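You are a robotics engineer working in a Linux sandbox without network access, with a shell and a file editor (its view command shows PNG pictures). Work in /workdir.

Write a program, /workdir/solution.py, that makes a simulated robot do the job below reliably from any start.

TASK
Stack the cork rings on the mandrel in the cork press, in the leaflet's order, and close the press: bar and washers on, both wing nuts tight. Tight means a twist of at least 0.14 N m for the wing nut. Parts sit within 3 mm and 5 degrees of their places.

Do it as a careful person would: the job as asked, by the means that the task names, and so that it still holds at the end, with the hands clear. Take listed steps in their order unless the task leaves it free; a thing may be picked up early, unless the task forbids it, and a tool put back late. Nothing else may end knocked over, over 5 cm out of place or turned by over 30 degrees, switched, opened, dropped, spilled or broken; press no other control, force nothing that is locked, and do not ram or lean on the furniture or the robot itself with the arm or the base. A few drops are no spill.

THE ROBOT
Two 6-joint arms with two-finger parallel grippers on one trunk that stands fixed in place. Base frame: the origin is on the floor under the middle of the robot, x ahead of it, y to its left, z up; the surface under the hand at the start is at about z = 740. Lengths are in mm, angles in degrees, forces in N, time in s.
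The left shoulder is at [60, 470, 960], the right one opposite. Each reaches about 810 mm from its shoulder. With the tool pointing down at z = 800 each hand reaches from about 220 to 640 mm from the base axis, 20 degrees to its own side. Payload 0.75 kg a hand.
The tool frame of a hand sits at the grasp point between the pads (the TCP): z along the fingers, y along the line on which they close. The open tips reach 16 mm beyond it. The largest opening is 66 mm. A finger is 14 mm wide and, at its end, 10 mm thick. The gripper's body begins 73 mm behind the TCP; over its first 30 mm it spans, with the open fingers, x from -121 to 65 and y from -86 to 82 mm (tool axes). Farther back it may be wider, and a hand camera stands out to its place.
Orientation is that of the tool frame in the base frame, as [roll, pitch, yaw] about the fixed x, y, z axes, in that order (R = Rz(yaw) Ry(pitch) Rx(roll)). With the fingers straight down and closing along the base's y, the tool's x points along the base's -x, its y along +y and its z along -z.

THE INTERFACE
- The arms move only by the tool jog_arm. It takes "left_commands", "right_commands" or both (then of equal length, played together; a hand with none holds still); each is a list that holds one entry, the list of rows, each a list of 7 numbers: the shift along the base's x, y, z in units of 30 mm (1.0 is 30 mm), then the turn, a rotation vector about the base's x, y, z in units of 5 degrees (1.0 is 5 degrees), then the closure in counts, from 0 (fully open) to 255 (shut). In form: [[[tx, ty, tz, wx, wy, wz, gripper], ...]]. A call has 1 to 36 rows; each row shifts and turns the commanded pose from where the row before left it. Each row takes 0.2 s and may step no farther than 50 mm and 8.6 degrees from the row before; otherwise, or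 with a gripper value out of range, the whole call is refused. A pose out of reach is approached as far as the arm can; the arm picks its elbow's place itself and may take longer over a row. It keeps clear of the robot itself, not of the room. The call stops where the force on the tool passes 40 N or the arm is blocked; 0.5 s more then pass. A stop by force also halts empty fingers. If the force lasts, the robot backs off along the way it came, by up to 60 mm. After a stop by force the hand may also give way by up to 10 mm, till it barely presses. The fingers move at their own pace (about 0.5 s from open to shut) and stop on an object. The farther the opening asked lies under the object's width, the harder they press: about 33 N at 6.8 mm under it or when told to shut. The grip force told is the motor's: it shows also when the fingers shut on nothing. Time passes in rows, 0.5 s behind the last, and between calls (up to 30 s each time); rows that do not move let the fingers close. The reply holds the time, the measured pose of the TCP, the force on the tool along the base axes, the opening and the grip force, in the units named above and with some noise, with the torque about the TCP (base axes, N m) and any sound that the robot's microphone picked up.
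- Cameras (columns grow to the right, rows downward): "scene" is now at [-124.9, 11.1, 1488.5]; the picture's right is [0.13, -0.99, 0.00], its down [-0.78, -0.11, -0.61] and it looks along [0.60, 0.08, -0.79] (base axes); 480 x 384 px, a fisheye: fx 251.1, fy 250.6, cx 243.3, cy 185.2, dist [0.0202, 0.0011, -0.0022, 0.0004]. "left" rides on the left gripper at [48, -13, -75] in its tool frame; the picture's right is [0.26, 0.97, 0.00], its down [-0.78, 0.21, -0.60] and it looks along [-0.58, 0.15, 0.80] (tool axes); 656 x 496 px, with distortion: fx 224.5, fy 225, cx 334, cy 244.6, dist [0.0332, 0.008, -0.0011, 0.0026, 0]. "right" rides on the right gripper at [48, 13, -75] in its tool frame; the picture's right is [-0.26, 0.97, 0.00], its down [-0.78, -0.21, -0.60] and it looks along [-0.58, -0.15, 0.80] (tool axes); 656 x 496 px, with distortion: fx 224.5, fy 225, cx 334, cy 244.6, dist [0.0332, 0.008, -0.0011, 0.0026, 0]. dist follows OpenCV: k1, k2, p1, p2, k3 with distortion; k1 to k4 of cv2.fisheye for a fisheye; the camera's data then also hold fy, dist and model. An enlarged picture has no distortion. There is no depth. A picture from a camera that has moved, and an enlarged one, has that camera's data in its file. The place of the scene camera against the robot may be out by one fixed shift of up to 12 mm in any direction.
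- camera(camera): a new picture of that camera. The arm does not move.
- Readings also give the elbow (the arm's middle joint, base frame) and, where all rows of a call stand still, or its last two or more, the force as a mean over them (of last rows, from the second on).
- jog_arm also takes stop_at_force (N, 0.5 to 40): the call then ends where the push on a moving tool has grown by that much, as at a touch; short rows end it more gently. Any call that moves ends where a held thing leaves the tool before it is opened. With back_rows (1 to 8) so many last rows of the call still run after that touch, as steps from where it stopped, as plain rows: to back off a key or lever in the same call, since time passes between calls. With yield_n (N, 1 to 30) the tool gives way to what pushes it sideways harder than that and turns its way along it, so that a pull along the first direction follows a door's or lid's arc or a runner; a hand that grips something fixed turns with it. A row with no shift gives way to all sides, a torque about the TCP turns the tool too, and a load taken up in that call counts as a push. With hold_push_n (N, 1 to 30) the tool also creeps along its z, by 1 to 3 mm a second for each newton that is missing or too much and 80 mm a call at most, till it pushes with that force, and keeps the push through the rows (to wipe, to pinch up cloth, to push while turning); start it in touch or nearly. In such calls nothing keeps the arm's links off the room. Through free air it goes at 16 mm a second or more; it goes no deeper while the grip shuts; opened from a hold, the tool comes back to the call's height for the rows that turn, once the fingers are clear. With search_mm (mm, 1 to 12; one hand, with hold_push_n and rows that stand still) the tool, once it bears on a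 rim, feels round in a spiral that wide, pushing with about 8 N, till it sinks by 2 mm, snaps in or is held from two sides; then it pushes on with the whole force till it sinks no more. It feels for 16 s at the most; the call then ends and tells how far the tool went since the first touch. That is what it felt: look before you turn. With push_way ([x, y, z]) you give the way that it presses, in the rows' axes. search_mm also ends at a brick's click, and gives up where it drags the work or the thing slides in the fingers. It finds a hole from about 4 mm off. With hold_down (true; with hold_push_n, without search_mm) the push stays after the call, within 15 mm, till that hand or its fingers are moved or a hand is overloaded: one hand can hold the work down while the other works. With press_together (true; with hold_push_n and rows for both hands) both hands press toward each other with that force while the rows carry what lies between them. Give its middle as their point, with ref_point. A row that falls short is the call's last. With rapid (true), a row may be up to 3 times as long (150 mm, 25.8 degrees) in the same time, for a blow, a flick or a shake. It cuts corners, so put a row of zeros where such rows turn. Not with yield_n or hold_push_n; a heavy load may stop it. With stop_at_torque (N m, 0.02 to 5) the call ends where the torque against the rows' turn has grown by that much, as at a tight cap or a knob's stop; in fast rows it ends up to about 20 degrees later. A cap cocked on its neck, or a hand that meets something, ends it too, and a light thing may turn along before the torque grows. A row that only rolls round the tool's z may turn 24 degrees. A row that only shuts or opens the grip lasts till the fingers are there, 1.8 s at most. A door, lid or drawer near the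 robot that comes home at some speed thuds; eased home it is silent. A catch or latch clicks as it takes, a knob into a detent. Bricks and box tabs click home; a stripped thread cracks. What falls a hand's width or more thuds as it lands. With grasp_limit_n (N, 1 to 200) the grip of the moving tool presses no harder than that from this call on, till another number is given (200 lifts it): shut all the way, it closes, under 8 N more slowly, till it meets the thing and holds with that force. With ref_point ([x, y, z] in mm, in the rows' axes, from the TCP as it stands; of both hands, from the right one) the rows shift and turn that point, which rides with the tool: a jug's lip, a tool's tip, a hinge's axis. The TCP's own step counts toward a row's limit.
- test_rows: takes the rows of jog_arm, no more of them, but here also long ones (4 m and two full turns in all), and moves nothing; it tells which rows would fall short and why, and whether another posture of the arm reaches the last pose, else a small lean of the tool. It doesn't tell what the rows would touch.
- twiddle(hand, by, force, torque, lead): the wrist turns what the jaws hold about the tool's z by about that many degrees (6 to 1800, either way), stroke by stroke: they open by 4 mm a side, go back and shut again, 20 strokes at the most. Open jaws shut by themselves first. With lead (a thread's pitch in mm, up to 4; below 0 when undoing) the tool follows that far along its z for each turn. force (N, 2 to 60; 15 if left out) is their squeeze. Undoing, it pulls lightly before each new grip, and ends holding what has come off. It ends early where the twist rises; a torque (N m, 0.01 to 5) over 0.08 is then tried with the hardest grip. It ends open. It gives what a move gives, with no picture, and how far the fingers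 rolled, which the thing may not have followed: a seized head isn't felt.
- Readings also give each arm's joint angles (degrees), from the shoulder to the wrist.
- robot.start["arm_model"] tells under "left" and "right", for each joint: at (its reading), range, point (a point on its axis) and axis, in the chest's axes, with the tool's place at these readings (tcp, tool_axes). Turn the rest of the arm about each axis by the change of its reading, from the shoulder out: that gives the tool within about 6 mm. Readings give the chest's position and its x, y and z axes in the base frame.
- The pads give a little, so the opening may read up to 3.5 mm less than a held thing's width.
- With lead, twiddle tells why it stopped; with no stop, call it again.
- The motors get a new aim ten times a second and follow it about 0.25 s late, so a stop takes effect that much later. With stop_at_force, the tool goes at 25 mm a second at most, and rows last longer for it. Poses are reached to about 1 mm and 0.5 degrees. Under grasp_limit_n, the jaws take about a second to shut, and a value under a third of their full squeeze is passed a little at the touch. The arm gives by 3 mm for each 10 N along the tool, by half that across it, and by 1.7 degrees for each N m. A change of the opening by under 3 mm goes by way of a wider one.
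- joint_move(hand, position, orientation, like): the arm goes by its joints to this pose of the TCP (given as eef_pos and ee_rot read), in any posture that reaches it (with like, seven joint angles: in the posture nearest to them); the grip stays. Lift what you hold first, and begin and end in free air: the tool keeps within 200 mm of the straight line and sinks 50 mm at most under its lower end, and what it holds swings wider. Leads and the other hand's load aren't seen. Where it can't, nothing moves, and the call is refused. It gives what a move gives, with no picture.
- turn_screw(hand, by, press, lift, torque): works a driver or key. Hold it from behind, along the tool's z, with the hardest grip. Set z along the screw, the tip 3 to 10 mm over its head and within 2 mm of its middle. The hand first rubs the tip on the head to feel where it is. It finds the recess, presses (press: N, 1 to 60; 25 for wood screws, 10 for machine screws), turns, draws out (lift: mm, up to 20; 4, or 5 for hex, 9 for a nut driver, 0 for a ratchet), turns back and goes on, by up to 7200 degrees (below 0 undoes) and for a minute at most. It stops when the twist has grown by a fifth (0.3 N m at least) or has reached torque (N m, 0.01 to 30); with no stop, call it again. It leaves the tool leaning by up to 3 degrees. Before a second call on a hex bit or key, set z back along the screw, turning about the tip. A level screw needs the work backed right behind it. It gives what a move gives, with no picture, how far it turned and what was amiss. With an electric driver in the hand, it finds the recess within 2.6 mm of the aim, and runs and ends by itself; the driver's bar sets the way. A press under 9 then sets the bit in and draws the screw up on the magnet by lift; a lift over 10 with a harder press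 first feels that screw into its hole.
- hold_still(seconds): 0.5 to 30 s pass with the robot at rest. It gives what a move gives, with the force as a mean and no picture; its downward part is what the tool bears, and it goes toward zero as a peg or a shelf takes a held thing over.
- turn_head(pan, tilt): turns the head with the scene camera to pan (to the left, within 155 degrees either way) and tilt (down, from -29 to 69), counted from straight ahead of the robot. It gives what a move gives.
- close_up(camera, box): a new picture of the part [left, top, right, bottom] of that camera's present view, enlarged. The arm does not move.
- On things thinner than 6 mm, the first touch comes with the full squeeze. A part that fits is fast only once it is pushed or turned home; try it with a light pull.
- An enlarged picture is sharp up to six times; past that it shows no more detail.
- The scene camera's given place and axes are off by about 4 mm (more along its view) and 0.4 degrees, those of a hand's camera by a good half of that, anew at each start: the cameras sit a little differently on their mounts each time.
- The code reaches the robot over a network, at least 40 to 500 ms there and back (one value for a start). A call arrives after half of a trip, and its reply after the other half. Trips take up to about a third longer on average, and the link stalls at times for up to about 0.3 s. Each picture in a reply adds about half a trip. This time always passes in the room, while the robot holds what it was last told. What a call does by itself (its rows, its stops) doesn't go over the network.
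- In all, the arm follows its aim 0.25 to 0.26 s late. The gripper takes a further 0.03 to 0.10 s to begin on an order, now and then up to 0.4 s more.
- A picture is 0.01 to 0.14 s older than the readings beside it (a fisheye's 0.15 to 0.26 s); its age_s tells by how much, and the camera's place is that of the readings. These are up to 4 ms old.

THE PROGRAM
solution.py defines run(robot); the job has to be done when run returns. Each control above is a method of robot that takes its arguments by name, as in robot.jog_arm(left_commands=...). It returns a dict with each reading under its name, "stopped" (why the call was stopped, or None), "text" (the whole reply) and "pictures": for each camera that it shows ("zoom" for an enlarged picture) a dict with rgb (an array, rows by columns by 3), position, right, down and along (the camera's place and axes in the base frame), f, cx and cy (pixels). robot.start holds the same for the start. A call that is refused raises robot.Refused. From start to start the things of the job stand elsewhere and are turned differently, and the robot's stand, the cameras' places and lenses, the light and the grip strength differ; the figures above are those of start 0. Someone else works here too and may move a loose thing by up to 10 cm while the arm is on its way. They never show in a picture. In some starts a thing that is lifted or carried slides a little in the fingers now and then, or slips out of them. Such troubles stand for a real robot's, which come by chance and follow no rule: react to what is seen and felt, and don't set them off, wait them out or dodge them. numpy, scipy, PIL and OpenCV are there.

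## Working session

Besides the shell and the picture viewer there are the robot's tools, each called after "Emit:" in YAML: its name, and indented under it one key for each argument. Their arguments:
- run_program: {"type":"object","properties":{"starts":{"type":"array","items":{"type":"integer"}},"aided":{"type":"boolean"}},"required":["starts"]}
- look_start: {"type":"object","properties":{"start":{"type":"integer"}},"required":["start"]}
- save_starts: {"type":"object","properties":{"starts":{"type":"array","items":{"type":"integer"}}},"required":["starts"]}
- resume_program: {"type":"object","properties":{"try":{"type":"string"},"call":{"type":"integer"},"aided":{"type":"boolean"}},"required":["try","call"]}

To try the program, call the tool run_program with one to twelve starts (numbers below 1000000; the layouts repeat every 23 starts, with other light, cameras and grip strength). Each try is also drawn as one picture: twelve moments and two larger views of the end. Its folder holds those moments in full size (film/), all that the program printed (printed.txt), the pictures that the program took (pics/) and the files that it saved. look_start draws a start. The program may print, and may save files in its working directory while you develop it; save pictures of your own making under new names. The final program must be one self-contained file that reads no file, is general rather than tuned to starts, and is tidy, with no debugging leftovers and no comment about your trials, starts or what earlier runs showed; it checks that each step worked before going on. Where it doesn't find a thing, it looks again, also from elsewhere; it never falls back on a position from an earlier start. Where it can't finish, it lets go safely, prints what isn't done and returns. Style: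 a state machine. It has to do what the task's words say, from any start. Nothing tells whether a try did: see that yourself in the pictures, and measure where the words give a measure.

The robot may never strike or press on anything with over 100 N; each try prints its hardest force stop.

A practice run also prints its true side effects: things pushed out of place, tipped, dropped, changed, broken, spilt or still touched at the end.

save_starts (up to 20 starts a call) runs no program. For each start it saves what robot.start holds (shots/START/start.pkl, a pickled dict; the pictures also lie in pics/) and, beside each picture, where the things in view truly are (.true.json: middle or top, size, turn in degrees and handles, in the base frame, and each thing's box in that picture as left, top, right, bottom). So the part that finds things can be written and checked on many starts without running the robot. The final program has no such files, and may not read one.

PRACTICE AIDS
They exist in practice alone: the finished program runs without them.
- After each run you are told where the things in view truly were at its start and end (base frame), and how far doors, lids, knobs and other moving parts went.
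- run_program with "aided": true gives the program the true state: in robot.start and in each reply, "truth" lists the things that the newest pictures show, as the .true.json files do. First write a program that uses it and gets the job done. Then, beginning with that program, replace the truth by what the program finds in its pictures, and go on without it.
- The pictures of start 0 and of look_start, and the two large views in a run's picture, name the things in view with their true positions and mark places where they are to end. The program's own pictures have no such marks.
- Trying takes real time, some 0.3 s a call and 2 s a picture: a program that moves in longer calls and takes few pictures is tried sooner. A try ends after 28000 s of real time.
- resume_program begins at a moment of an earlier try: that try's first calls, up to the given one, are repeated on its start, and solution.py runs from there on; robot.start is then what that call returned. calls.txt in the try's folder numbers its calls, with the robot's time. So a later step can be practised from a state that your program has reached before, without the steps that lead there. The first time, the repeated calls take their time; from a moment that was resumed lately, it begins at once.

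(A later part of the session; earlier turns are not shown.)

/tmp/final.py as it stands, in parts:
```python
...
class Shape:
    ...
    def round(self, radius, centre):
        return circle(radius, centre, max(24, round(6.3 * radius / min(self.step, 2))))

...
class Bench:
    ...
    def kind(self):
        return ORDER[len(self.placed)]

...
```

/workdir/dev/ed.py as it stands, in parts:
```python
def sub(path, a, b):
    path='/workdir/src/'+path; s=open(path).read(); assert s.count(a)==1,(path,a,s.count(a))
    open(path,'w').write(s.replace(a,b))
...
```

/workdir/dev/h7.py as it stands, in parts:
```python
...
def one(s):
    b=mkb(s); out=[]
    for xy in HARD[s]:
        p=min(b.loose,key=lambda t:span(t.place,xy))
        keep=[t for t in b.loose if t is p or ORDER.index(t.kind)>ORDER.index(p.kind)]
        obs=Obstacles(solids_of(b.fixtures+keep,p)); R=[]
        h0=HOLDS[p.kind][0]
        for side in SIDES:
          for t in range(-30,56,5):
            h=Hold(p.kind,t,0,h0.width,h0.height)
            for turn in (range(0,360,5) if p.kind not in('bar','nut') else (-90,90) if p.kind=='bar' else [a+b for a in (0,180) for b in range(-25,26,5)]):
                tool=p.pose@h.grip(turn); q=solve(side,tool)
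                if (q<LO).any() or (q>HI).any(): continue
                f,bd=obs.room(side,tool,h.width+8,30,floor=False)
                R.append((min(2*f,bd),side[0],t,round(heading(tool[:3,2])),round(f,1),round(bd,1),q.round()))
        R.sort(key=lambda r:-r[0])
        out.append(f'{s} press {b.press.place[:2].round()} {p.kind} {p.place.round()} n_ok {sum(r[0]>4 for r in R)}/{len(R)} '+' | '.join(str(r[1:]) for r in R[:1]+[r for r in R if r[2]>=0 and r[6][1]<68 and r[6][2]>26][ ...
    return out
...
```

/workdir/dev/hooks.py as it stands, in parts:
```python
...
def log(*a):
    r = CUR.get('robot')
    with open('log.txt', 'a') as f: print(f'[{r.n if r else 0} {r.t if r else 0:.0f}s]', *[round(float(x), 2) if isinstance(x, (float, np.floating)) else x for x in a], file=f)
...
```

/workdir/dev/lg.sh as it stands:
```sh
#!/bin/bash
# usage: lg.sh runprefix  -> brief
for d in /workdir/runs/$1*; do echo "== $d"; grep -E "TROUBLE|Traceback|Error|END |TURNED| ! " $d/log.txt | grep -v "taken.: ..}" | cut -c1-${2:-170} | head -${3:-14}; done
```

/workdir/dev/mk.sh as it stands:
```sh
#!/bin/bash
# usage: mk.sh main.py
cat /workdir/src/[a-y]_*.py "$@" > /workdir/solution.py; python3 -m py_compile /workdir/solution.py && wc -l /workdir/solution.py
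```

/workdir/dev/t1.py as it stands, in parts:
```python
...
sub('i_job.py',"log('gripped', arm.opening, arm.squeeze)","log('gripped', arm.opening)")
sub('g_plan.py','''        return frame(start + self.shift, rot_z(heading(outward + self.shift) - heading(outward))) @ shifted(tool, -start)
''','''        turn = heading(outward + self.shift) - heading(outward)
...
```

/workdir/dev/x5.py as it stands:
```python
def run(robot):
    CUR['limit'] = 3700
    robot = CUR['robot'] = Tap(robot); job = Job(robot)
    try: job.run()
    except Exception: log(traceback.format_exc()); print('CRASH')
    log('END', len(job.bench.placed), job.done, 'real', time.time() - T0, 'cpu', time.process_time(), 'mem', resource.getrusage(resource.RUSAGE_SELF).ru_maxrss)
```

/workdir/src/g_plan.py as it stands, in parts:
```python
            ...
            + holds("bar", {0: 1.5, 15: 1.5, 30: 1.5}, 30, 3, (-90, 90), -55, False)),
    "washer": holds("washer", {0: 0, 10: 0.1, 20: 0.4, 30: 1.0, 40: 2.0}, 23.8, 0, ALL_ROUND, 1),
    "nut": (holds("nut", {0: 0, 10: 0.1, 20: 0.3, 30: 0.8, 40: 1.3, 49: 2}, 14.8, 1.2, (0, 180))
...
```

Emit:
run_program:
  starts: [101,102,105,106,107,110]

```text
start 101: the program ran to its end; ended at 1673 s after 989 calls; force stops 0; side effects: none; picture: runs/039_start101/film.png
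truly, at the start (base frame, mm): burl cork ring middle [347.0, 198.0, 746.0], turned -117.0 degrees; burl cork ring middle [335.0, 331.0, 746.0], turned 88.0 degrees; trim cork ring middle [322.0, -19.0, 743.0], turned 90.0 degrees; plain cork ring middle [438.0, 476.0, 746.0], turned -112.0 degrees; plain cork ring middle [561.0, 169.0, 752.0], turned -110.0 degrees; plain cork ring middle [575.0, 7.0, 746.0], turned 53.0 degrees; plain cork ring middle [662.0, 365.0, 746.0], turned 68.0 degrees; plain cork ring middle [386.0, -33.0, 746.0], turned 77.0 degrees; plain cork ring middle [310.0, 55.0, 746.0], turned -3.0 degrees; trim cork ring middle [626.0, 74.0, 743.0], turned 17.0 degrees; burl cork ring middle [643.0, 443.0, 746.0], turned -155.0 degrees; steel mandrel middle [541.0, -366.0, 836.0], turned 92.0 degrees; press bar middle [398.0, -368.0, 755.0], turned 157.0 degrees; wide washer middle [376.0, -109.0, 741.0], turned 110.0 degrees; wide washer middle [589.0, -395.0, 741.0], turned 157.0 degrees; wing nut middle [542.0, -90.0, 749.0], turned -60.0 degrees
truly, at the end (base frame, mm): burl cork ring middle [475.0, 20.0, 789.0], turned -161.0 degrees; burl cork ring middle [475.0, 21.0, 896.0], turned 157.0 degrees; trim cork ring middle [475.0, 20.0, 798.0], turned 95.0 degrees; plain cork ring middle [475.0, 20.0, 864.0], turned 105.0 degrees; plain cork ring middle [475.0, 20.0, 808.0], turned -47.0 degrees; plain cork ring middle [475.0, 20.0, 877.0], turned 48.0 degrees; trim cork ring middle [475.0, 20.0, 842.0], turned 21.0 degrees; plain cork ring middle [475.0, 20.0, 833.0], turned 13.0 degrees; plain cork ring middle [475.0, 20.0, 820.0], turned 103.0 degrees; plain cork ring middle [475.0, 20.0, 852.0], turned -59.0 degrees; trim cork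 ring middle [475.0, 20.0, 886.0], turned -19.0 degrees; burl cork ring middle [475.0, 20.0, 776.0], turned -105.0 degrees; steel mandrel middle [475.0, 20.0, 832.0], turned 150.0 degrees; press bar middle [475.0, 21.0, 909.0], turned 91.0 degrees; wide washer middle [475.0, 78.0, 917.0], turned 110.0 degrees; wide washer middle [475.0, -37.0, 917.0], turned -129.0 degrees
The press is stacked and closed.

start 102: the program ran to its end; ended at 1836 s after 1015 calls; force stops 0; side effects: none; picture: runs/039_start102/film.png
truly, at the start (base frame, mm): burl cork ring middle [611.0, 255.0, 746.0], turned -120.0 degrees; burl cork ring middle [568.0, 340.0, 746.0], turned 71.0 degrees; trim cork ring middle [531.0, 8.0, 743.0], turned 139.0 degrees; plain cork ring middle [460.0, 169.0, 754.0], turned -18.0 degrees; plain cork ring middle [567.0, 124.0, 746.0], turned -63.0 degrees; plain cork ring middle [509.0, 419.0, 746.0], turned -83.0 degrees; trim cork ring middle [320.0, 235.0, 749.0], turned 42.0 degrees; plain cork ring middle [285.0, 306.0, 746.0], turned -18.0 degrees; plain cork ring middle [471.0, 333.0, 758.0], turned -28.0 degrees; plain cork ring middle [342.0, -98.0, 746.0], turned -95.0 degrees; trim cork ring middle [302.0, 65.0, 743.0], turned 139.0 degrees; burl cork ring middle [327.0, -13.0, 746.0], turned -159.0 degrees; steel mandrel middle [496.0, -358.0, 836.0], turned 90.0 degrees; press bar middle [498.0, -183.0, 756.0], turned -142.0 degrees; wide washer middle [290.0, -151.0, 741.0], turned -63.0 degrees; wing nut middle [279.0, -201.0, 749.0], turned 146.0 degrees
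truly, at the end (base frame, mm): burl cork ring middle [425.0, -30.0, 789.0], turned -143.0 degrees; burl cork ring middle [425.0, -30.0, 896.0], turned -17.0 degrees; trim cork ring middle [425.0, -30.0, 886.0], turned 164.0 degrees; plain cork ring middle [425.0, -30.0, 852.0], turned -87.0 degrees; plain cork ring middle [425.0, -30.0, 820.0], turned -110.0 degrees; plain cork ring middle [425.0, -30.0, 833.0], turned 143.0 degrees; trim cork ring middle [425.0, -30.0, 842.0], turned 129.0 degrees; plain cork ring middle [425.0, -30.0, 877.0], turned 64.0 degrees; plain cork ring middle [425.0, -30.0, 864.0], turned 41.0 degrees; plain cork ring middle [425.0, -30.0, 808.0], turned -77.0 degrees; trim cork ring middle [425.0, -30.0, 798.0], turned 135.0 degrees; burl cork ring middle [425.0, -30.0, 776.0], turned -157.0 degrees; steel mandrel middle [425.0, -30.0, 832.0], turned -7.0 degrees; press bar middle [425.0, -29.0, 909.0], turned -90.0 degrees; wide washer middle [425.0, -88.0, 917.0], turned 79.0 degrees; wide washer middle [425.0, 28.0, 917.0], turned -162.0 degrees
The press is stacked and closed.

start 105: the program ran to its end; ended at 2035 s after 1035 calls; force stops 0; side effects: none; picture: runs/039_start105/film.png
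truly, at the start (base frame, mm): burl cork ring middle [328.0, 260.0, 746.0], turned 88.0 degrees; burl cork ring middle [475.0, 248.0, 746.0], turned -6.0 degrees; trim cork ring middle [307.0, -164.0, 743.0], turned -154.0 degrees; plain cork ring middle [528.0, 65.0, 753.0], turned 30.0 degrees; plain cork ring middle [306.0, -244.0, 746.0], turned -141.0 degrees; plain cork ring middle [512.0, -170.0, 746.0], turned -63.0 degrees; trim cork ring middle [567.0, -187.0, 743.0], turned -73.0 degrees; plain cork ring middle [343.0, -99.0, 746.0], turned 127.0 degrees; plain cork ring middle [279.0, 96.0, 746.0], turned -6.0 degrees; plain cork ring middle [393.0, 150.0, 754.0], turned -125.0 degrees; trim cork ring middle [574.0, 0.0, 743.0], turned -180.0 degrees; burl cork ring middle [272.0, -50.0, 746.0], turned 114.0 degrees; steel mandrel middle [433.0, -552.0, 836.0], turned 82.0 degrees; press bar middle [442.0, -376.0, 757.0], turned -126.0 degrees; wide washer middle [368.0, -497.0, 753.0], turned -169.0 degrees; wide washer middle [396.0, -554.0, 749.0], turned 177.0 degrees
truly, at the end (base frame, mm): burl cork ring middle [424.0, -179.0, 896.0], turned 40.0 degrees; burl cork ring middle [425.0, -180.0, 789.0], turned -22.0 degrees; trim cork ring middle [425.0, -180.0, 798.0], turned -152.0 degrees; plain cork ring middle [425.0, -180.0, 877.0], turned -82.0 degrees; plain cork ring middle [425.0, -180.0, 820.0], turned -149.0 degrees; plain cork ring middle [425.0, -180.0, 852.0], turned -110.0 degrees; trim cork ring middle [425.0, -180.0, 842.0], turned -34.0 degrees; plain cork ring middle [425.0, -180.0, 808.0], turned 148.0 degrees; plain cork ring middle [425.0, -180.0, 833.0], turned -107.0 degrees; plain cork ring middle [425.0, -180.0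, 864.0], turned 103.0 degrees; trim cork ring middle [425.0, -180.0, 886.0], turned -90.0 degrees; burl cork ring middle [425.0, -180.0, 776.0], turned -14.0 degrees; steel mandrel middle [425.0, -180.0, 832.0], turned -179.0 degrees; press bar middle [425.0, -179.0, 909.0], turned -90.0 degrees; wide washer middle [425.0, -122.0, 917.0], turned 76.0 degrees; wide washer middle [425.0, -239.0, 917.0], turned -151.0 degrees
The press is stacked and closed.

start 106: the program ran to its end; ended at 1668 s after 997 calls; force stops 0; side effects: none; picture: runs/039_start106/film.png
truly, at the start (base frame, mm): burl cork ring middle [290.0, 121.0, 746.0], turned -67.0 degrees; burl cork ring middle [284.0, 179.0, 746.0], turned -151.0 degrees; trim cork ring middle [426.0, 316.0, 756.0], turned -87.0 degrees; plain cork ring middle [376.0, -75.0, 749.0], turned -81.0 degrees; plain cork ring middle [497.0, 289.0, 758.0], turned -168.0 degrees; plain cork ring middle [371.0, 74.0, 746.0], turned 62.0 degrees; trim cork ring middle [585.0, 209.0, 743.0], turned -64.0 degrees; plain cork ring middle [378.0, 406.0, 746.0], turned -166.0 degrees; plain cork ring middle [659.0, 342.0, 746.0], turned -62.0 degrees; plain cork ring middle [301.0, 32.0, 746.0], turned -163.0 degrees; trim cork ring middle [274.0, 270.0, 743.0], turned -9.0 degrees; burl cork ring middle [550.0, 97.0, 746.0], turned 4.0 degrees; steel mandrel middle [503.0, -411.0, 836.0], turned 95.0 degrees; press bar middle [500.0, -276.0, 755.0], turned -115.0 degrees; wide washer middle [327.0, -32.0, 741.0], turned 117.0 degrees; wide washer middle [428.0, -144.0, 743.0], turned -61.0 degrees
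truly, at the end (base frame, mm): burl cork ring middle [425.0, -30.0, 789.0], turned -150.0 degrees; burl cork ring middle [425.0, -30.0, 776.0], turned 120.0 degrees; trim cork ring middle [425.0, -30.0, 798.0], turned 63.0 degrees; plain cork ring middle [425.0, -30.0, 820.0], turned -79.0 degrees; plain cork ring middle [425.0, -31.0, 833.0], turned 60.0 degrees; plain cork ring middle [425.0, -31.0, 877.0], turned -30.0 degrees; trim cork ring middle [425.0, -31.0, 842.0], turned -86.0 degrees; plain cork ring middle [425.0, -31.0, 864.0], turned -120.0 degrees; plain cork ring middle [425.0, -31.0, 852.0], turned -131.0 degrees; plain cork ring middle [425.0, -30.0, 808.0], turned -154.0 degrees; trim cork ring middle [425.0, -31.0, 886.0], turned 57.0 degrees; burl cork ring middle [425.0, -31.0, 896.0], turned -28.0 degrees; steel mandrel middle [425.0, -30.0, 832.0], turned 180.0 degrees; press bar middle [425.0, -31.0, 909.0], turned -90.0 degrees; wide washer middle [425.0, -88.0, 917.0], turned 95.0 degrees; wide washer middle [425.0, 27.0, 917.0], turned -95.0 degrees
The press is stacked and closed.

start 107: the program ran to its end; ended at 1838 s after 1044 calls; force stops 0; side effects: none; picture: runs/039_start107/film.png
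truly, at the start (base frame, mm): burl cork ring middle [349.0, 11.0, 746.0], turned -133.0 degrees; burl cork ring middle [552.0, 240.0, 746.0], turned 116.0 degrees; trim cork ring middle [271.0, 143.0, 743.0], turned -46.0 degrees; plain cork ring middle [336.0, 73.0, 746.0], turned 120.0 degrees; plain cork ring middle [289.0, 286.0, 746.0], turned 138.0 degrees; plain cork ring middle [658.0, 325.0, 746.0], turned 105.0 degrees; trim cork ring middle [411.0, 297.0, 751.0], turned 156.0 degrees; plain cork ring middle [543.0, 11.0, 746.0], turned 156.0 degrees; plain cork ring middle [547.0, 69.0, 746.0], turned 40.0 degrees; plain cork ring middle [500.0, -105.0, 746.0], turned -32.0 degrees; trim cork ring middle [547.0, 128.0, 743.0], turned -47.0 degrees; burl cork ring middle [280.0, 77.0, 746.0], turned 179.0 degrees; steel mandrel middle [491.0, -370.0, 836.0], turned 90.0 degrees; press bar middle [358.0, -182.0, 752.0], turned -177.0 degrees; wide washer middle [474.0, -53.0, 743.0], turned -29.0 degrees; wide washer middle [566.0, -363.0, 741.0], turned 126.0 degrees
truly, at the end (base frame, mm): burl cork ring middle [425.0, -30.0, 776.0], turned -128.0 degrees; burl cork ring middle [426.0, -30.0, 896.0], turned 44.0 degrees; trim cork ring middle [425.0, -30.0, 798.0], turned -150.0 degrees; plain cork ring middle [425.0, -30.0, 808.0], turned 92.0 degrees; plain cork ring middle [425.0, -30.0, 864.0], turned -132.0 degrees; plain cork ring middle [425.0, -30.0, 852.0], turned 48.0 degrees; trim cork ring middle [425.0, -30.0, 842.0], turned -177.0 degrees; plain cork ring middle [425.0, -30.0, 877.0], turned 147.0 degrees; plain cork ring middle [425.0, -30.0, 833.0], turned 19.0 degrees; plain cork ring middle [425.0, -30.0, 820.0], turned -131.0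 degrees; trim cork ring middle [425.0, -30.0, 886.0], turned -96.0 degrees; burl cork ring middle [425.0, -30.0, 789.0], turned 90.0 degrees; steel mandrel middle [425.0, -30.0, 832.0], turned 0.0 degrees; press bar middle [425.0, -31.0, 909.0], turned -91.0 degrees; wide washer middle [425.0, 28.0, 917.0], turned -41.0 degrees; wide washer middle [424.0, -88.0, 917.0], turned -150.0 degrees
The press is stacked and closed.

start 110: the program ran to its end; ended at 1740 s after 1014 calls; force stops 0; side effects: none; picture: runs/039_start110/film.png
truly, at the start (base frame, mm): burl cork ring middle [350.0, 428.0, 746.0], turned 170.0 degrees; burl cork ring middle [376.0, 65.0, 746.0], turned 167.0 degrees; trim cork ring middle [323.0, 374.0, 743.0], turned 52.0 degrees; plain cork ring middle [603.0, 136.0, 746.0], turned 46.0 degrees; plain cork ring middle [704.0, 401.0, 746.0], turned 13.0 degrees; plain cork ring middle [336.0, 272.0, 746.0], turned 169.0 degrees; trim cork ring middle [399.0, 338.0, 751.0], turned -158.0 degrees; plain cork ring middle [441.0, 475.0, 746.0], turned -23.0 degrees; plain cork ring middle [325.0, 164.0, 746.0], turned -160.0 degrees; plain cork ring middle [591.0, 57.0, 746.0], turned -25.0 degrees; trim cork ring middle [560.0, 249.0, 756.0], turned -32.0 degrees; burl cork ring middle [497.0, -97.0, 749.0], turned 158.0 degrees; steel mandrel middle [495.0, -311.0, 836.0], turned 96.0 degrees; press bar middle [342.0, -88.0, 751.0], turned -67.0 degrees; wide washer middle [329.0, -145.0, 746.0], turned 102.0 degrees; wide washer middle [615.0, -356.0, 741.0], turned 89.0 degrees
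truly, at the end (base frame, mm): burl cork ring middle [475.0, 20.0, 789.0], turned -87.0 degrees; burl cork ring middle [475.0, 20.0, 776.0], turned 150.0 degrees; trim cork ring middle [475.0, 20.0, 886.0], turned -87.0 degrees; plain cork ring middle [475.0, 20.0, 820.0], turned 126.0 degrees; plain cork ring middle [475.0, 20.0, 864.0], turned -16.0 degrees; plain cork ring middle [475.0, 20.0, 852.0], turned 49.0 degrees; trim cork ring middle [475.0, 20.0, 842.0], turned 60.0 degrees; plain cork ring middle [475.0, 20.0, 833.0], turned -120.0 degrees; plain cork ring middle [475.0, 20.0, 808.0], turned -24.0 degrees; plain cork ring middle [475.0, 20.0, 877.0], turned -27.0 degrees; trim cork ring middle [475.0, 20.0, 798.0], turned -50.0 degrees; burl cork ring middle [475.0, 20.0, 896.0], turned 125.0 degrees; steel mandrel middle [475.0, 20.0, 832.0], turned 0.0 degrees; press bar middle [475.0, 20.0, 909.0], turned -91.0 degrees; wide washer middle [476.0, 78.0, 917.0], turned 91.0 degrees; wide washer middle [475.0, -38.0, 917.0], turned 138.0 degrees
The press is stacked and closed.
```

```bash
cd /workdir; dev/lg.sh 039 130 30 | grep -v "stopped in row 3 (.* the held"
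```

```text
== /workdir/runs/039_start101
[989 1673s] END 18 True real 1582.46 cpu 171.09 mem 265048
== /workdir/runs/039_start102
[98 208s] TROUBLE the burl didn't go on
[108 222s] TROUBLE the burl didn't go on
[428 809s] TROUBLE the red didn't go on
[440 827s] TROUBLE the red didn't go on
[696 1314s] TROUBLE the fingers didn't get astride the nut
[1015 1836s] END 18 True real 1600.28 cpu 188.29 mem 206744
== /workdir/runs/039_start105
[156 367s] TROUBLE the burl didn't go on
[494 1049s] TROUBLE the red didn't go on
[553 1171s] TROUBLE the burl didn't go on
[561 1183s] TROUBLE the burl didn't go on
[1035 2035s] END 18 True real 1799.44 cpu 212.45 mem 202204
== /workdir/runs/039_start106
[148 277s] TROUBLE the red isn't where it was seen
[491 864s]    ! jog_arm {'stopped': 'stopped in row 15 (right hand): the held thing left the tool; the commanded pose is now the m
[491 864s] TROUBLE the hand couldn't get there
[997 1668s] END 18 True real 1696.6 cpu 248.8 mem 344572
== /workdir/runs/039_start107
[404 732s] TROUBLE the plain didn't go on
[490 868s] TROUBLE the bar lies otherwise than it seemed
[560 1018s] TROUBLE the washer has gone astray
[977 1744s]    ! jog_arm {'stopped': 'stopped in row 2 (left hand): the held thing left the tool; the commanded pose is now the me
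[1013 1796s]    ! jog_arm {'stopped': 'stopped in row 2 (right hand): the held thing left the tool; the commanded pose is now the 
[1014 1797s]    ! jog_arm {'stopped': 'stopped in row 2 (right hand): the held thing left the tool; the commanded pose is now the 
[1044 1838s] END 18 True real 1793.22 cpu 372.18 mem 349044
== /workdir/runs/039_start110
[274 532s] TROUBLE the green didn't go on
[1014 1740s] END 18 True real 1577.26 cpu 161.25 mem 202008
```

```bash
cd /workdir; for d in runs/038_* runs/039_*; do echo "$d: $(grep 'STROKE ' $d/log.txt | grep -v STATE | tail -4 | awk '{printf "[y%d gap%.1f +%d =%d tw%.2f] ", $4,$6,$8,$9,$11}') $(grep 'VERIFY ' $d/log.txt | grep -v STATE| sed -E 's/np.float64//g; s/([0-9]\.[0-9]{2})[0-9]+/\1/g; s/ +/ /g' | cut -d' ' -f4-)"; done; f(){ awk -F'[][ ]' -v a=$2 -v b=$3 '$2>=a && $2<=b' runs/$1/log.txt | grep -v "STATE\|register\|   ->" | sed -E 's/ +/ /g; s/\[ /[/g' | cut -c1-150; echo; }; f 039_start107 535 590; f 039_start106 478 506; f 039_start102 688 705
```

```text
runs/038_start100: [y11 gap-0.6 +92 =1939 tw0.69] [y127 gap-0.9 +183 =1879 tw0.05] [y126 gap-0.8 +56 =1936 tw0.67] [y11 gap-1.5 +7 =1947 tw0.65]  0.82 [-0.75 -0.27 -1.65 -0.43 -0.07 0.11] [(-0.82), (-1.48)]
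runs/038_start104: [y-42 gap-0.9 +47 =1897 tw0.61] [y73 gap-0.1 +183 =1847 tw0.04] [y72 gap-0.5 +68 =1916 tw0.76] [y-42 gap-0.7 +6 =1904 tw0.72]  0.73 [-0.49 -0.66 -2.39 0.68 -0.77 0.28] [(-0.46), (-0.73)]
runs/038_start93: [y-35 gap0.1 +182 =1850 tw0.04] [y-35 gap-1.5 +55 =1905 tw0.67] [y81 gap-0.1 +134 =1930 tw0.72] [y-34 gap-2.2 +8 =1914 tw0.79]  0.72 [ 0.81 -0.69 -1.7 0.5 -0.1 -0.34] [(-0.06), (-2.21)]
runs/038_start96:  
runs/038_start98: [y-74 gap-0.3 +183 =1866 tw0.06] [y-73 gap-0.8 +69 =1935 tw0.77] [y-189 gap-1.8 +74 =1927 tw0.76] [y-73 gap-2.0 +9 =1944 tw0.74]  0.83 [ 1. 1.36 -0.88 0.33 -0.29 0.17] [(-1.83), (-1.99)]
runs/038_start99: [y23 gap0.1 +183 =1769 tw0.05] [y23 gap-0.8 +147 =1916 tw0.60] [y-92 gap-1.4 +54 =1924 tw0.70] [y23 gap-0.7 +5 =1922 tw0.62]  0.8 [ 0.45 0.29 -1.29 0.47 -0.14 -0.04] [(-1.43), (-0.71)]
runs/039_start101: [y-41 gap-1.2 +46 =1857 tw0.66] [y75 gap-0.1 +183 =1773 tw0.08] [y75 gap-0.3 +119 =1893 tw0.76] [y-40 gap-1.1 +5 =1863 tw0.65]  0.77 [-0.41 0.65 -1.44 0.37 0.01 0.9 ] [(-0.29), (-1.14)]
runs/039_start102: [y-88 gap-0.9 +183 =1860 tw0.06] [y-88 gap-1.4 +47 =1908 tw0.71] [y28 gap-0.8 +137 =1909 tw0.69] [y-88 gap-1.6 +7 =1916 tw0.61]  0.82 [ 0.15 1.2 -1.46 0.37 -0.09 -0.03] [(-0.75), (-1.56)]
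runs/039_start105: [y-239 gap-0.4 +56 =1930 tw0.87] [y-123 gap-0.1 +195 =1891 tw0.07] [y-122 gap-0.0 +34 =1926 tw0.68] [y-238 gap-1.3 +7 =1937 tw0.60]  0.84 [ 0.36 0.58 -1.66 0.03 0.04 0.12] [(-0.04), (-1.33)]
runs/039_start106: [y30 gap-1.2 +136 =1904 tw0.68] [y-84 gap-0.1 +183 =1862 tw0.05] [y-84 gap-0.4 +48 =1910 tw0.83] [y31 gap-2.3 +8 =1912 tw0.77]  0.67 [ 0.51 -1.22 -1.81 -0.24 -1.39 -0.21] [(-0.36), (-2.27)]
runs/039_start107: [y25 gap-1.5 +143 =1909 tw0.17] [y25 gap-0.2 +11 =1921 tw0.69] [y-90 gap-0.8 +0 =1911 tw0.03] [y-89 gap-0.8 +9 =1920 tw0.88]  0.75 [ 0.34 -0.28 -0.98 0.39 0.1 -0.64] [(-0.19), (-0.77)]
runs/039_start110: [y80 gap-0.3 +183 =1853 tw0.04] [y80 gap-1.1 +46 =1899 tw0.78] [y-34 gap-0.6 +57 =1866 tw0.66] [y81 gap-1.0 +7 =1907 tw0.69]  0.67 [ 0.68 0.96 -1.05 -0.37 -0.91 -0.97] [(-0.61), (-1.03)]
[535 947s] inspect 0.77 [0.36 0.02 0.57 -0.44 -0.24 0.07] 22.7
[535 947s] mouth 0.71 24 [0. -0.1 0. ]
[536 949s] near [-0.13 0.53 6.96] 2.86
[537 951s] sink 3.0 -> [-0.19 0.19 1.47] miss [-0.24 0.15] -0.72 0
[538 953s] sink -4.0 -> [0.03 -0.61 -4.17] miss [0.17 -0.48] 0.07 0
[542 958s] fitted washer 0.66 [-0.46 1.04 -1.93] 916.38 0.31 70.04
[542 958s] PLACED washer 15 0.66 [-0.46 1.04 -1.93 0.24 -0.22 -0. ]
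[542 958s] move washer 6.83 [inf inf 6.83] 0.93
[542 958s] MOVE right washer [471.52 -56.55 743.74] 12.97 DRAG [55. -95.26 0. ]
[548 997s] sight washer 0.81 [-0.13 -0.24 -0.44 3.22 -2.43 -0.58] [471.39 -56.78 743.31] 10.14
[550 1000s] sight washer 0.82 [0.33 0.04 0.19 0.01 0.04 -0. ] [471.72 -56.75 743.49] 10.18
[555 1008s] hooked [0.67 0.15 -2.04] 3.77 [8.3 -8.4 16. ] [0. 0. 0.]
[557 1015s] dragged [51.8 -87.04 -5.1 ] 1.85
[560 1018s] sight washer 0.06 [-6.84 -0.38 -6.85 1.35 -0.36 0. ] [516.68 -144.16 734.15] 1.39
[560 1018s] TROUBLE the washer has gone astray
[573 1040s] found [('nut', 259.0, -432.0, 744.0, 0, 0.78), ('nut', 303.0, -318.0, 744.0, 1, 0.74)] missing ['washer']
[578 1067s] swept [523.53 -143.78 744. ] [('washer', 476.0, -60.0, 741.0, 1, 0.74)]
[578 1067s] move washer 8.24 [inf inf 8.24] 0.93
[578 1067s] MOVE right washer [475.62 -60.06 741.22] 0.0 DRAG [31.06 -115.91 0. ]
[585 1108s] sight washer 0.79 [-0.13 -0.32 0.06 0.23 0.01 -0. ] [475.49 -60.37 741.28] 0.23
[587 1111s] sight washer 0.81 [0.42 0.12 2.54 4.56 -15.24 -0.06] [475.92 -60.25 743.83] 15.97

[479 840s] sight washer 0.72 [0.3 -0.27 0.59 0.02 0.57 -0. ] [324.28 -29.35 740.85] 1.07
[484 847s] down [0.61 0.81 1.08] 5.37
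[485 849s] down [0.58 0.17 1.08] 11.12
[485 849s] at part [0.58 0.17 1.08 -0.52 0.18 -0.03] 11.12
[487 853s] gripped 22.9
[491 864s] ! jog_arm {'stopped': 'stopped in row 15 (right hand): the held thing left the tool; the commanded pose is now the measured one', 'heard': 
[491 864s] TROUBLE the hand couldn't get there
[493 868s] anchored True [0.24 -2.69 1.7 -0.07 -0.95 0.02]
[505 874s] found [('nut', 332.0, -150.0, 744.0, 2, 0.8), ('washer', 336.0, -35.0, 741.0, 1, 0.76), ('nut', 589.0, -166.0, 744.0, 1, 0.64), ('washer', 
[505 874s] move washer 2.19 [2.19] 0.3
[505 874s] MOVE right washer [335.95 -34.64 741.46] 1.28 30 1 23.8 37.8 0 to [422.52 -84.89 918.35]

[696 1314s] fork -104.28 [-49.5 40.4 51.3 -2.9 80.1 -99.2] [-1.33 2.07 -4.49] 1.85
[696 1314s] TROUBLE the fingers didn't get astride the nut
[704 1327s] fitted nut 0.56 [0.1 0.06 -1.96] 925.66 0.67 55.34
```

View /workdir/runs/039_start105/film.png

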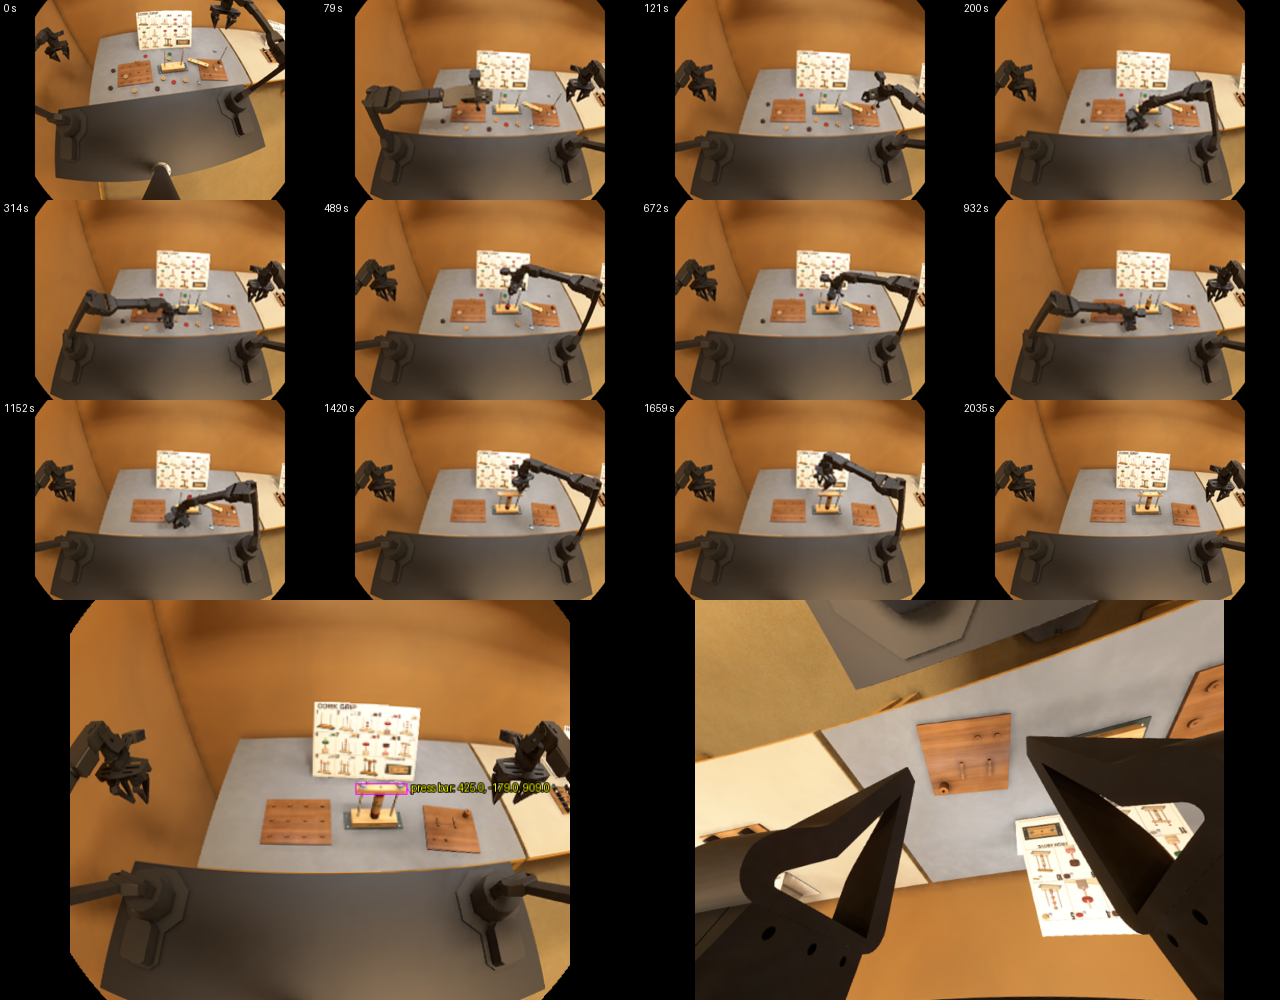

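```bash
cd /workdir; python3 - <<'E'
import re,glob,numpy as np
for f in sorted(glob.glob('runs/03[3589]_*/log.txt')):
    out=[];first=False
    for l in open(f):
        if 'MOVE' in l and 'DRAG' not in l:
            w=l.split('MOVE')[1].split(); kind=w[1]; m=l.split('MOVE')[1].split(']')[1].split(); first=True
        if '] inspect' in l and first:
            v=[float(x) for x in re.findall(r'-?\d+\.?\d*(?:e-?\d+)?',l.split('inspect')[1])]; first=False
            d=np.linalg.norm(v[1:4]); a=np.linalg.norm(v[4:7])
            if kind!='mandrel' and (d>2.2 or a>4): out.append(f'{kind[:2]}{m[1]}:{np.round(v[1:4],1).tolist()},{a:.0f}°')
        if 'left the tool' in l and first: out.append(f'SLIP-{kind[:2]}{m[1]}'); first=False
        if "wasn't gripped" in l: out.append(f'NOGRIP-{kind[:2]}{m[1]}')
    print(f.split('/')[1],' '.join(out))
E
```

```text
033_start51 bu43:[2.5, -0.1, 3.0],1° SLIP-gr15 pl15:[-2.0, 0.2, -1.1],0° ba12:[0.8, -0.1, 2.9],1° SLIP-wa30
033_start57 
033_start58 SLIP-gr25 pl43:[-2.0, 0.2, -1.4],0°
033_start63 SLIP-ma55 re34:[-3.4, 0.1, 1.4],3° SLIP-pl15 SLIP-pl15 SLIP-pl43 NOGRIP-wa10 SLIP-wa0 SLIP-wa20 SLIP-wa20 SLIP-wa40
033_start65 SLIP-ma43 bu34:[-2.3, 0.4, -2.4],2° SLIP-pl34 SLIP-pl15 SLIP-gr15 gr43:[-4.9, 0.2, 1.2],3° SLIP-bu43
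033_start67 
035_start71 SLIP-ba34 NOGRIP-wa20 NOGRIP-wa30
035_start74 NOGRIP-nu49 nu40:[-1.3, -0.2, 0.3],7°
035_start80 SLIP-wa20
035_start81 NOGRIP-wa20 wa30:[0.5, 0.1, -1.4],6° wa10:[2.3, -0.0, -1.4],1° NOGRIP-wa40
035_start86 NOGRIP-wa20
035_start90 pl34:[-2.3, 0.5, -2.3],5°
038_start100 gr15:[-0.2, 0.1, -0.9],6° wa0:[-3.0, 0.2, 1.0],1°
038_start104 re43:[-1.6, 0.2, -0.0],4° pl49:[2.0, 0.1, 1.5],2° wa20:[-2.6, -0.0, 0.2],1° nu46:[-2.1, -0.7, -0.6],3°
038_start93 SLIP-ba24 wa30:[-2.6, -0.0, 2.4],1°
038_start96 re43:[-2.3, 0.1, 0.7],1°
038_start98 SLIP-wa0
038_start99 wa10:[-3.9, 0.1, -0.4],1°
039_start101 re43:[-2.0, 0.1, 1.1],1°
039_start102 nu0:[1.1, -0.1, -2.7],2°
039_start105 pl34:[-2.5, 0.2, -2.6],6° wa20:[-2.4, -0.0, -0.2],2° nu0:[0.3, -0.1, 2.6],1°
039_start106 pl25:[1.0, 0.3, 2.6],3° SLIP-wa0
039_start107 re34:[-1.8, 0.0, 1.8],1°
039_start110 
```

```bash
cd /workdir; cat > dev/k7.py <<'E'
import re,glob,sys,numpy as np
num=lambda s:[float(x) for x in re.findall(r'-?\d+\.?\d*(?:e-?\d+)?',s)]
R=[]
for f in sorted(glob.glob(f'/workdir/runs/{sys.argv[1]}_*/log.txt')):
    cur=None
    for l in open(f):
        if 'MOVE' in l:
            cur=None
            if 'DRAG' not in l and sys.argv[2] in l:
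                m=l.split('MOVE')[1].split(']')[1].split(); cur=dict(s=f.split('/')[3][:3]+'_'+f.split('start')[1].split('/')[0],n=l.split()[0][1:],side=l.split('MOVE')[1].split()[0][0],lean=round(float(m[0])),tilt=int(m[1]),w=m[3],res=''); R.append(cur)
        if not cur: continue
        if 'at part' in l: cur['at']=np.round(num(l.split('at part')[1]),1).tolist()
        if '] gripped' in l: cur['o']=num(l.split('gripped')[1])[0]
        if '] inspect' in l and 'ins' not in cur: cur['ins']=np.round(num(l.split('inspect')[1]),1).tolist()[1:]
        if 'TROUBLE' in l: cur['res']+=l.split('TROUBLE')[1].strip()[4:30]+'; '
        if 'PLACED' in l: cur['res']+='OK'; cur=None
for r in sorted(R,key=lambda r:r['tilt']): print(*r.values())
E
python3 dev/k7.py '03[89]' washer | tr -d ','
```

```text
038_100 536 l 0 0 23.8 washer slipped; washer isn't in its place;  [0.6 -0.8 -0.8 0.0 -0.5 -0.3 12.0] 23.3 [-3.0 0.2 1.0 0.0 -0.6 0.0 22.8]
038_104 485 r 0 0 23.8  [0.7 0.0 1.0 -0.1 0.7 0.2 15.9] 22.7 [1.0 -0.0 -0.8 0.1 0.3 0.0 23.0]
038_98 609 r 2 0 23.8 hand couldn't get there;  [1.6 -0.6 0.5 -0.4 -0.9 0.4 10.6] 23.1
038_99 523 r 1 0 23.8 OK [-0.2 1.8 1.3 -0.0 0.1 0.4 8.1] 22.9 [-0.1 -0.2 -0.3 0.7 0.3 -0.0 22.8]
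039_105 604 r 1 0 23.8 OK [0.6 -2.6 0.0 -0.0 0.2 -1.0 9.6] 22.9 [0.5 0.0 -0.2 0.0 -0.0 0.0 22.9]
039_106 471 r 1 0 23.8 hand couldn't get there;  [0.6 0.2 1.1 -0.5 0.2 -0.0 11.1] 22.9
038_104 513 l 0 10 23.8 OK [-0.1 0.7 0.2 0.2 0.2 0.7 8.1] 22.5 [0.6 0.1 -1.0 0.2 0.9 -0.0 22.5]
038_93 531 r 1 10 23.8 OK [0.4 0.2 -0.0 0.4 -0.3 0.0 9.1] 22.6 [-1.0 -0.2 0.5 0.0 -0.6 -0.0 22.6]
038_98 647 r 1 10 23.8 OK [1.0 2.3 -0.4 0.2 0.6 0.1 9.2] 22.9 [0.6 -0.1 0.3 0.6 -0.2 -0.1 22.9]
038_98 674 r 1 10 23.8 OK [0.3 0.2 0.5 -0.0 0.2 -0.4 10.3] 22.6 [0.6 -0.1 -0.7 -0.3 -0.0 0.0 22.6]
038_99 491 l 1 10 23.8 OK [1.4 -2.0 1.0 -0.4 -0.1 0.3 9.4] 22.8 [-3.9 0.1 -0.4 -0.6 -0.3 0.1 22.8]
039_102 511 r 1 10 23.8 OK [-0.3 -0.4 0.1 0.1 0.3 -0.0 9.5] 23.0 [-0.2 -0.1 -0.2 0.3 0.9 -0.0 23.0]
039_107 514 r 1 10 23.8 OK [0.0 -0.7 -1.2 0.1 0.1 -0.0 10.1] 22.7 [0.4 0.0 0.6 -0.4 -0.2 0.1 22.7]
039_110 494 l 25 10 23.8 OK [-0.1 -0.8 -1.9 -0.0 -0.3 -0.0 9.9] 22.9 [-0.6 0.3 -0.2 -0.4 3.0 0.1 22.9]
038_100 489 r 0 20 23.8 OK [0.9 -0.9 -0.3 0.3 -0.0 0.2 8.5] 22.6 [0.6 -0.1 -0.2 -0.1 1.0 0.0 22.6]
038_100 578 l 36 20 23.8 OK [-0.8 -0.1 -0.5 -0.0 0.2 0.1 2.1] 23.3 [0.2 0.1 -2.0 2.3 3.0 -0.8 23.3]
038_104 457 r 1 20 23.8 OK [2.2 0.5 0.3 -0.2 0.0 -0.5 8.0] 22.4 [-2.6 -0.0 0.2 -1.0 0.2 0.4 22.4]
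038_96 473 r 0 20 23.8 OK [-0.2 0.9 -0.5 0.2 -0.4 -0.1 7.1] 22.5 [-0.8 -0.1 0.1 -0.0 0.4 0.0 22.5]
039_101 504 r 0 20 23.8 OK [-0.6 -0.2 -0.2 -0.3 0.6 -0.2 10.5] 22.7 [-0.6 -0.1 0.1 0.4 0.3 -0.1 22.7]
039_102 541 r 0 20 23.8 OK [1.0 0.7 -0.3 0.3 0.1 -0.2 8.3] 22.8 [0.8 -0.0 -1.0 0.4 0.3 -0.2 22.8]
039_105 633 r 22 20 23.8 OK [0.6 -0.6 -0.5 0.0 0.0 0.1 -1.1] 23.1 [-2.4 -0.0 -0.2 -1.3 -0.8 0.5 23.1]
039_107 598 r 0 20 23.8 OK [0.8 0.2 -0.0 0.1 -0.2 0.0 9.6] 22.4 [-0.8 -0.1 -0.2 -0.2 0.9 0.1 22.5]
039_110 460 r 1 20 23.8 OK [-0.4 0.3 -0.7 0.0 0.6 0.1 7.2] 22.7 [-1.2 -0.1 0.6 -0.2 -0.0 0.1 22.6]
038_93 557 r 29 30 23.8 OK [-0.0 0.8 0.8 -0.1 -0.2 0.1 7.9] 23.1 [-2.6 -0.0 2.4 -0.2 1.4 0.1 22.5]
039_101 533 l 0 30 23.8 OK [0.2 -0.5 -0.0 -0.1 -0.2 -0.0 8.6] 22.7 [-2.2 0.0 -0.2 -1.0 0.2 0.6 22.7]
039_106 505 r 1 30 23.8 OK [0.9 0.0 -0.0 -0.4 -0.2 -0.6 9.9] 22.3 [-2.0 -0.1 0.1 2.1 0.8 -1.2 22.3]
039_106 534 r 11 30 23.8 OK [-0.0 -1.0 -0.8 -0.4 0.0 -0.1 3.9] 22.6 [0.1 -0.1 1.0 -0.2 0.3 0.1 22.6]
038_96 502 r 0 40 23.8 OK [-0.2 -0.3 -1.0 0.1 -0.1 -0.7 9.1] 23.0 [-1.2 -0.0 1.0 -0.1 0.6 0.1 23.0]
```

```bash
cd /workdir/dev; cat > e1.py <<'E'
from ed import *
sub('g_plan.py','{0: 0, 10: 0.1, 20: 0.4, 30: 1.0, 40: 2.0}, 23.8','{0: 3.0, 10: 0, 15: 0, 20: 0.2, 30: 0.8, 40: 1.8}, 23.8')
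E
python3 e1.py; cd ..; dev/mk.sh dev/hooks.py dev/x5.py
```

```text
2883 /workdir/solution.py
```

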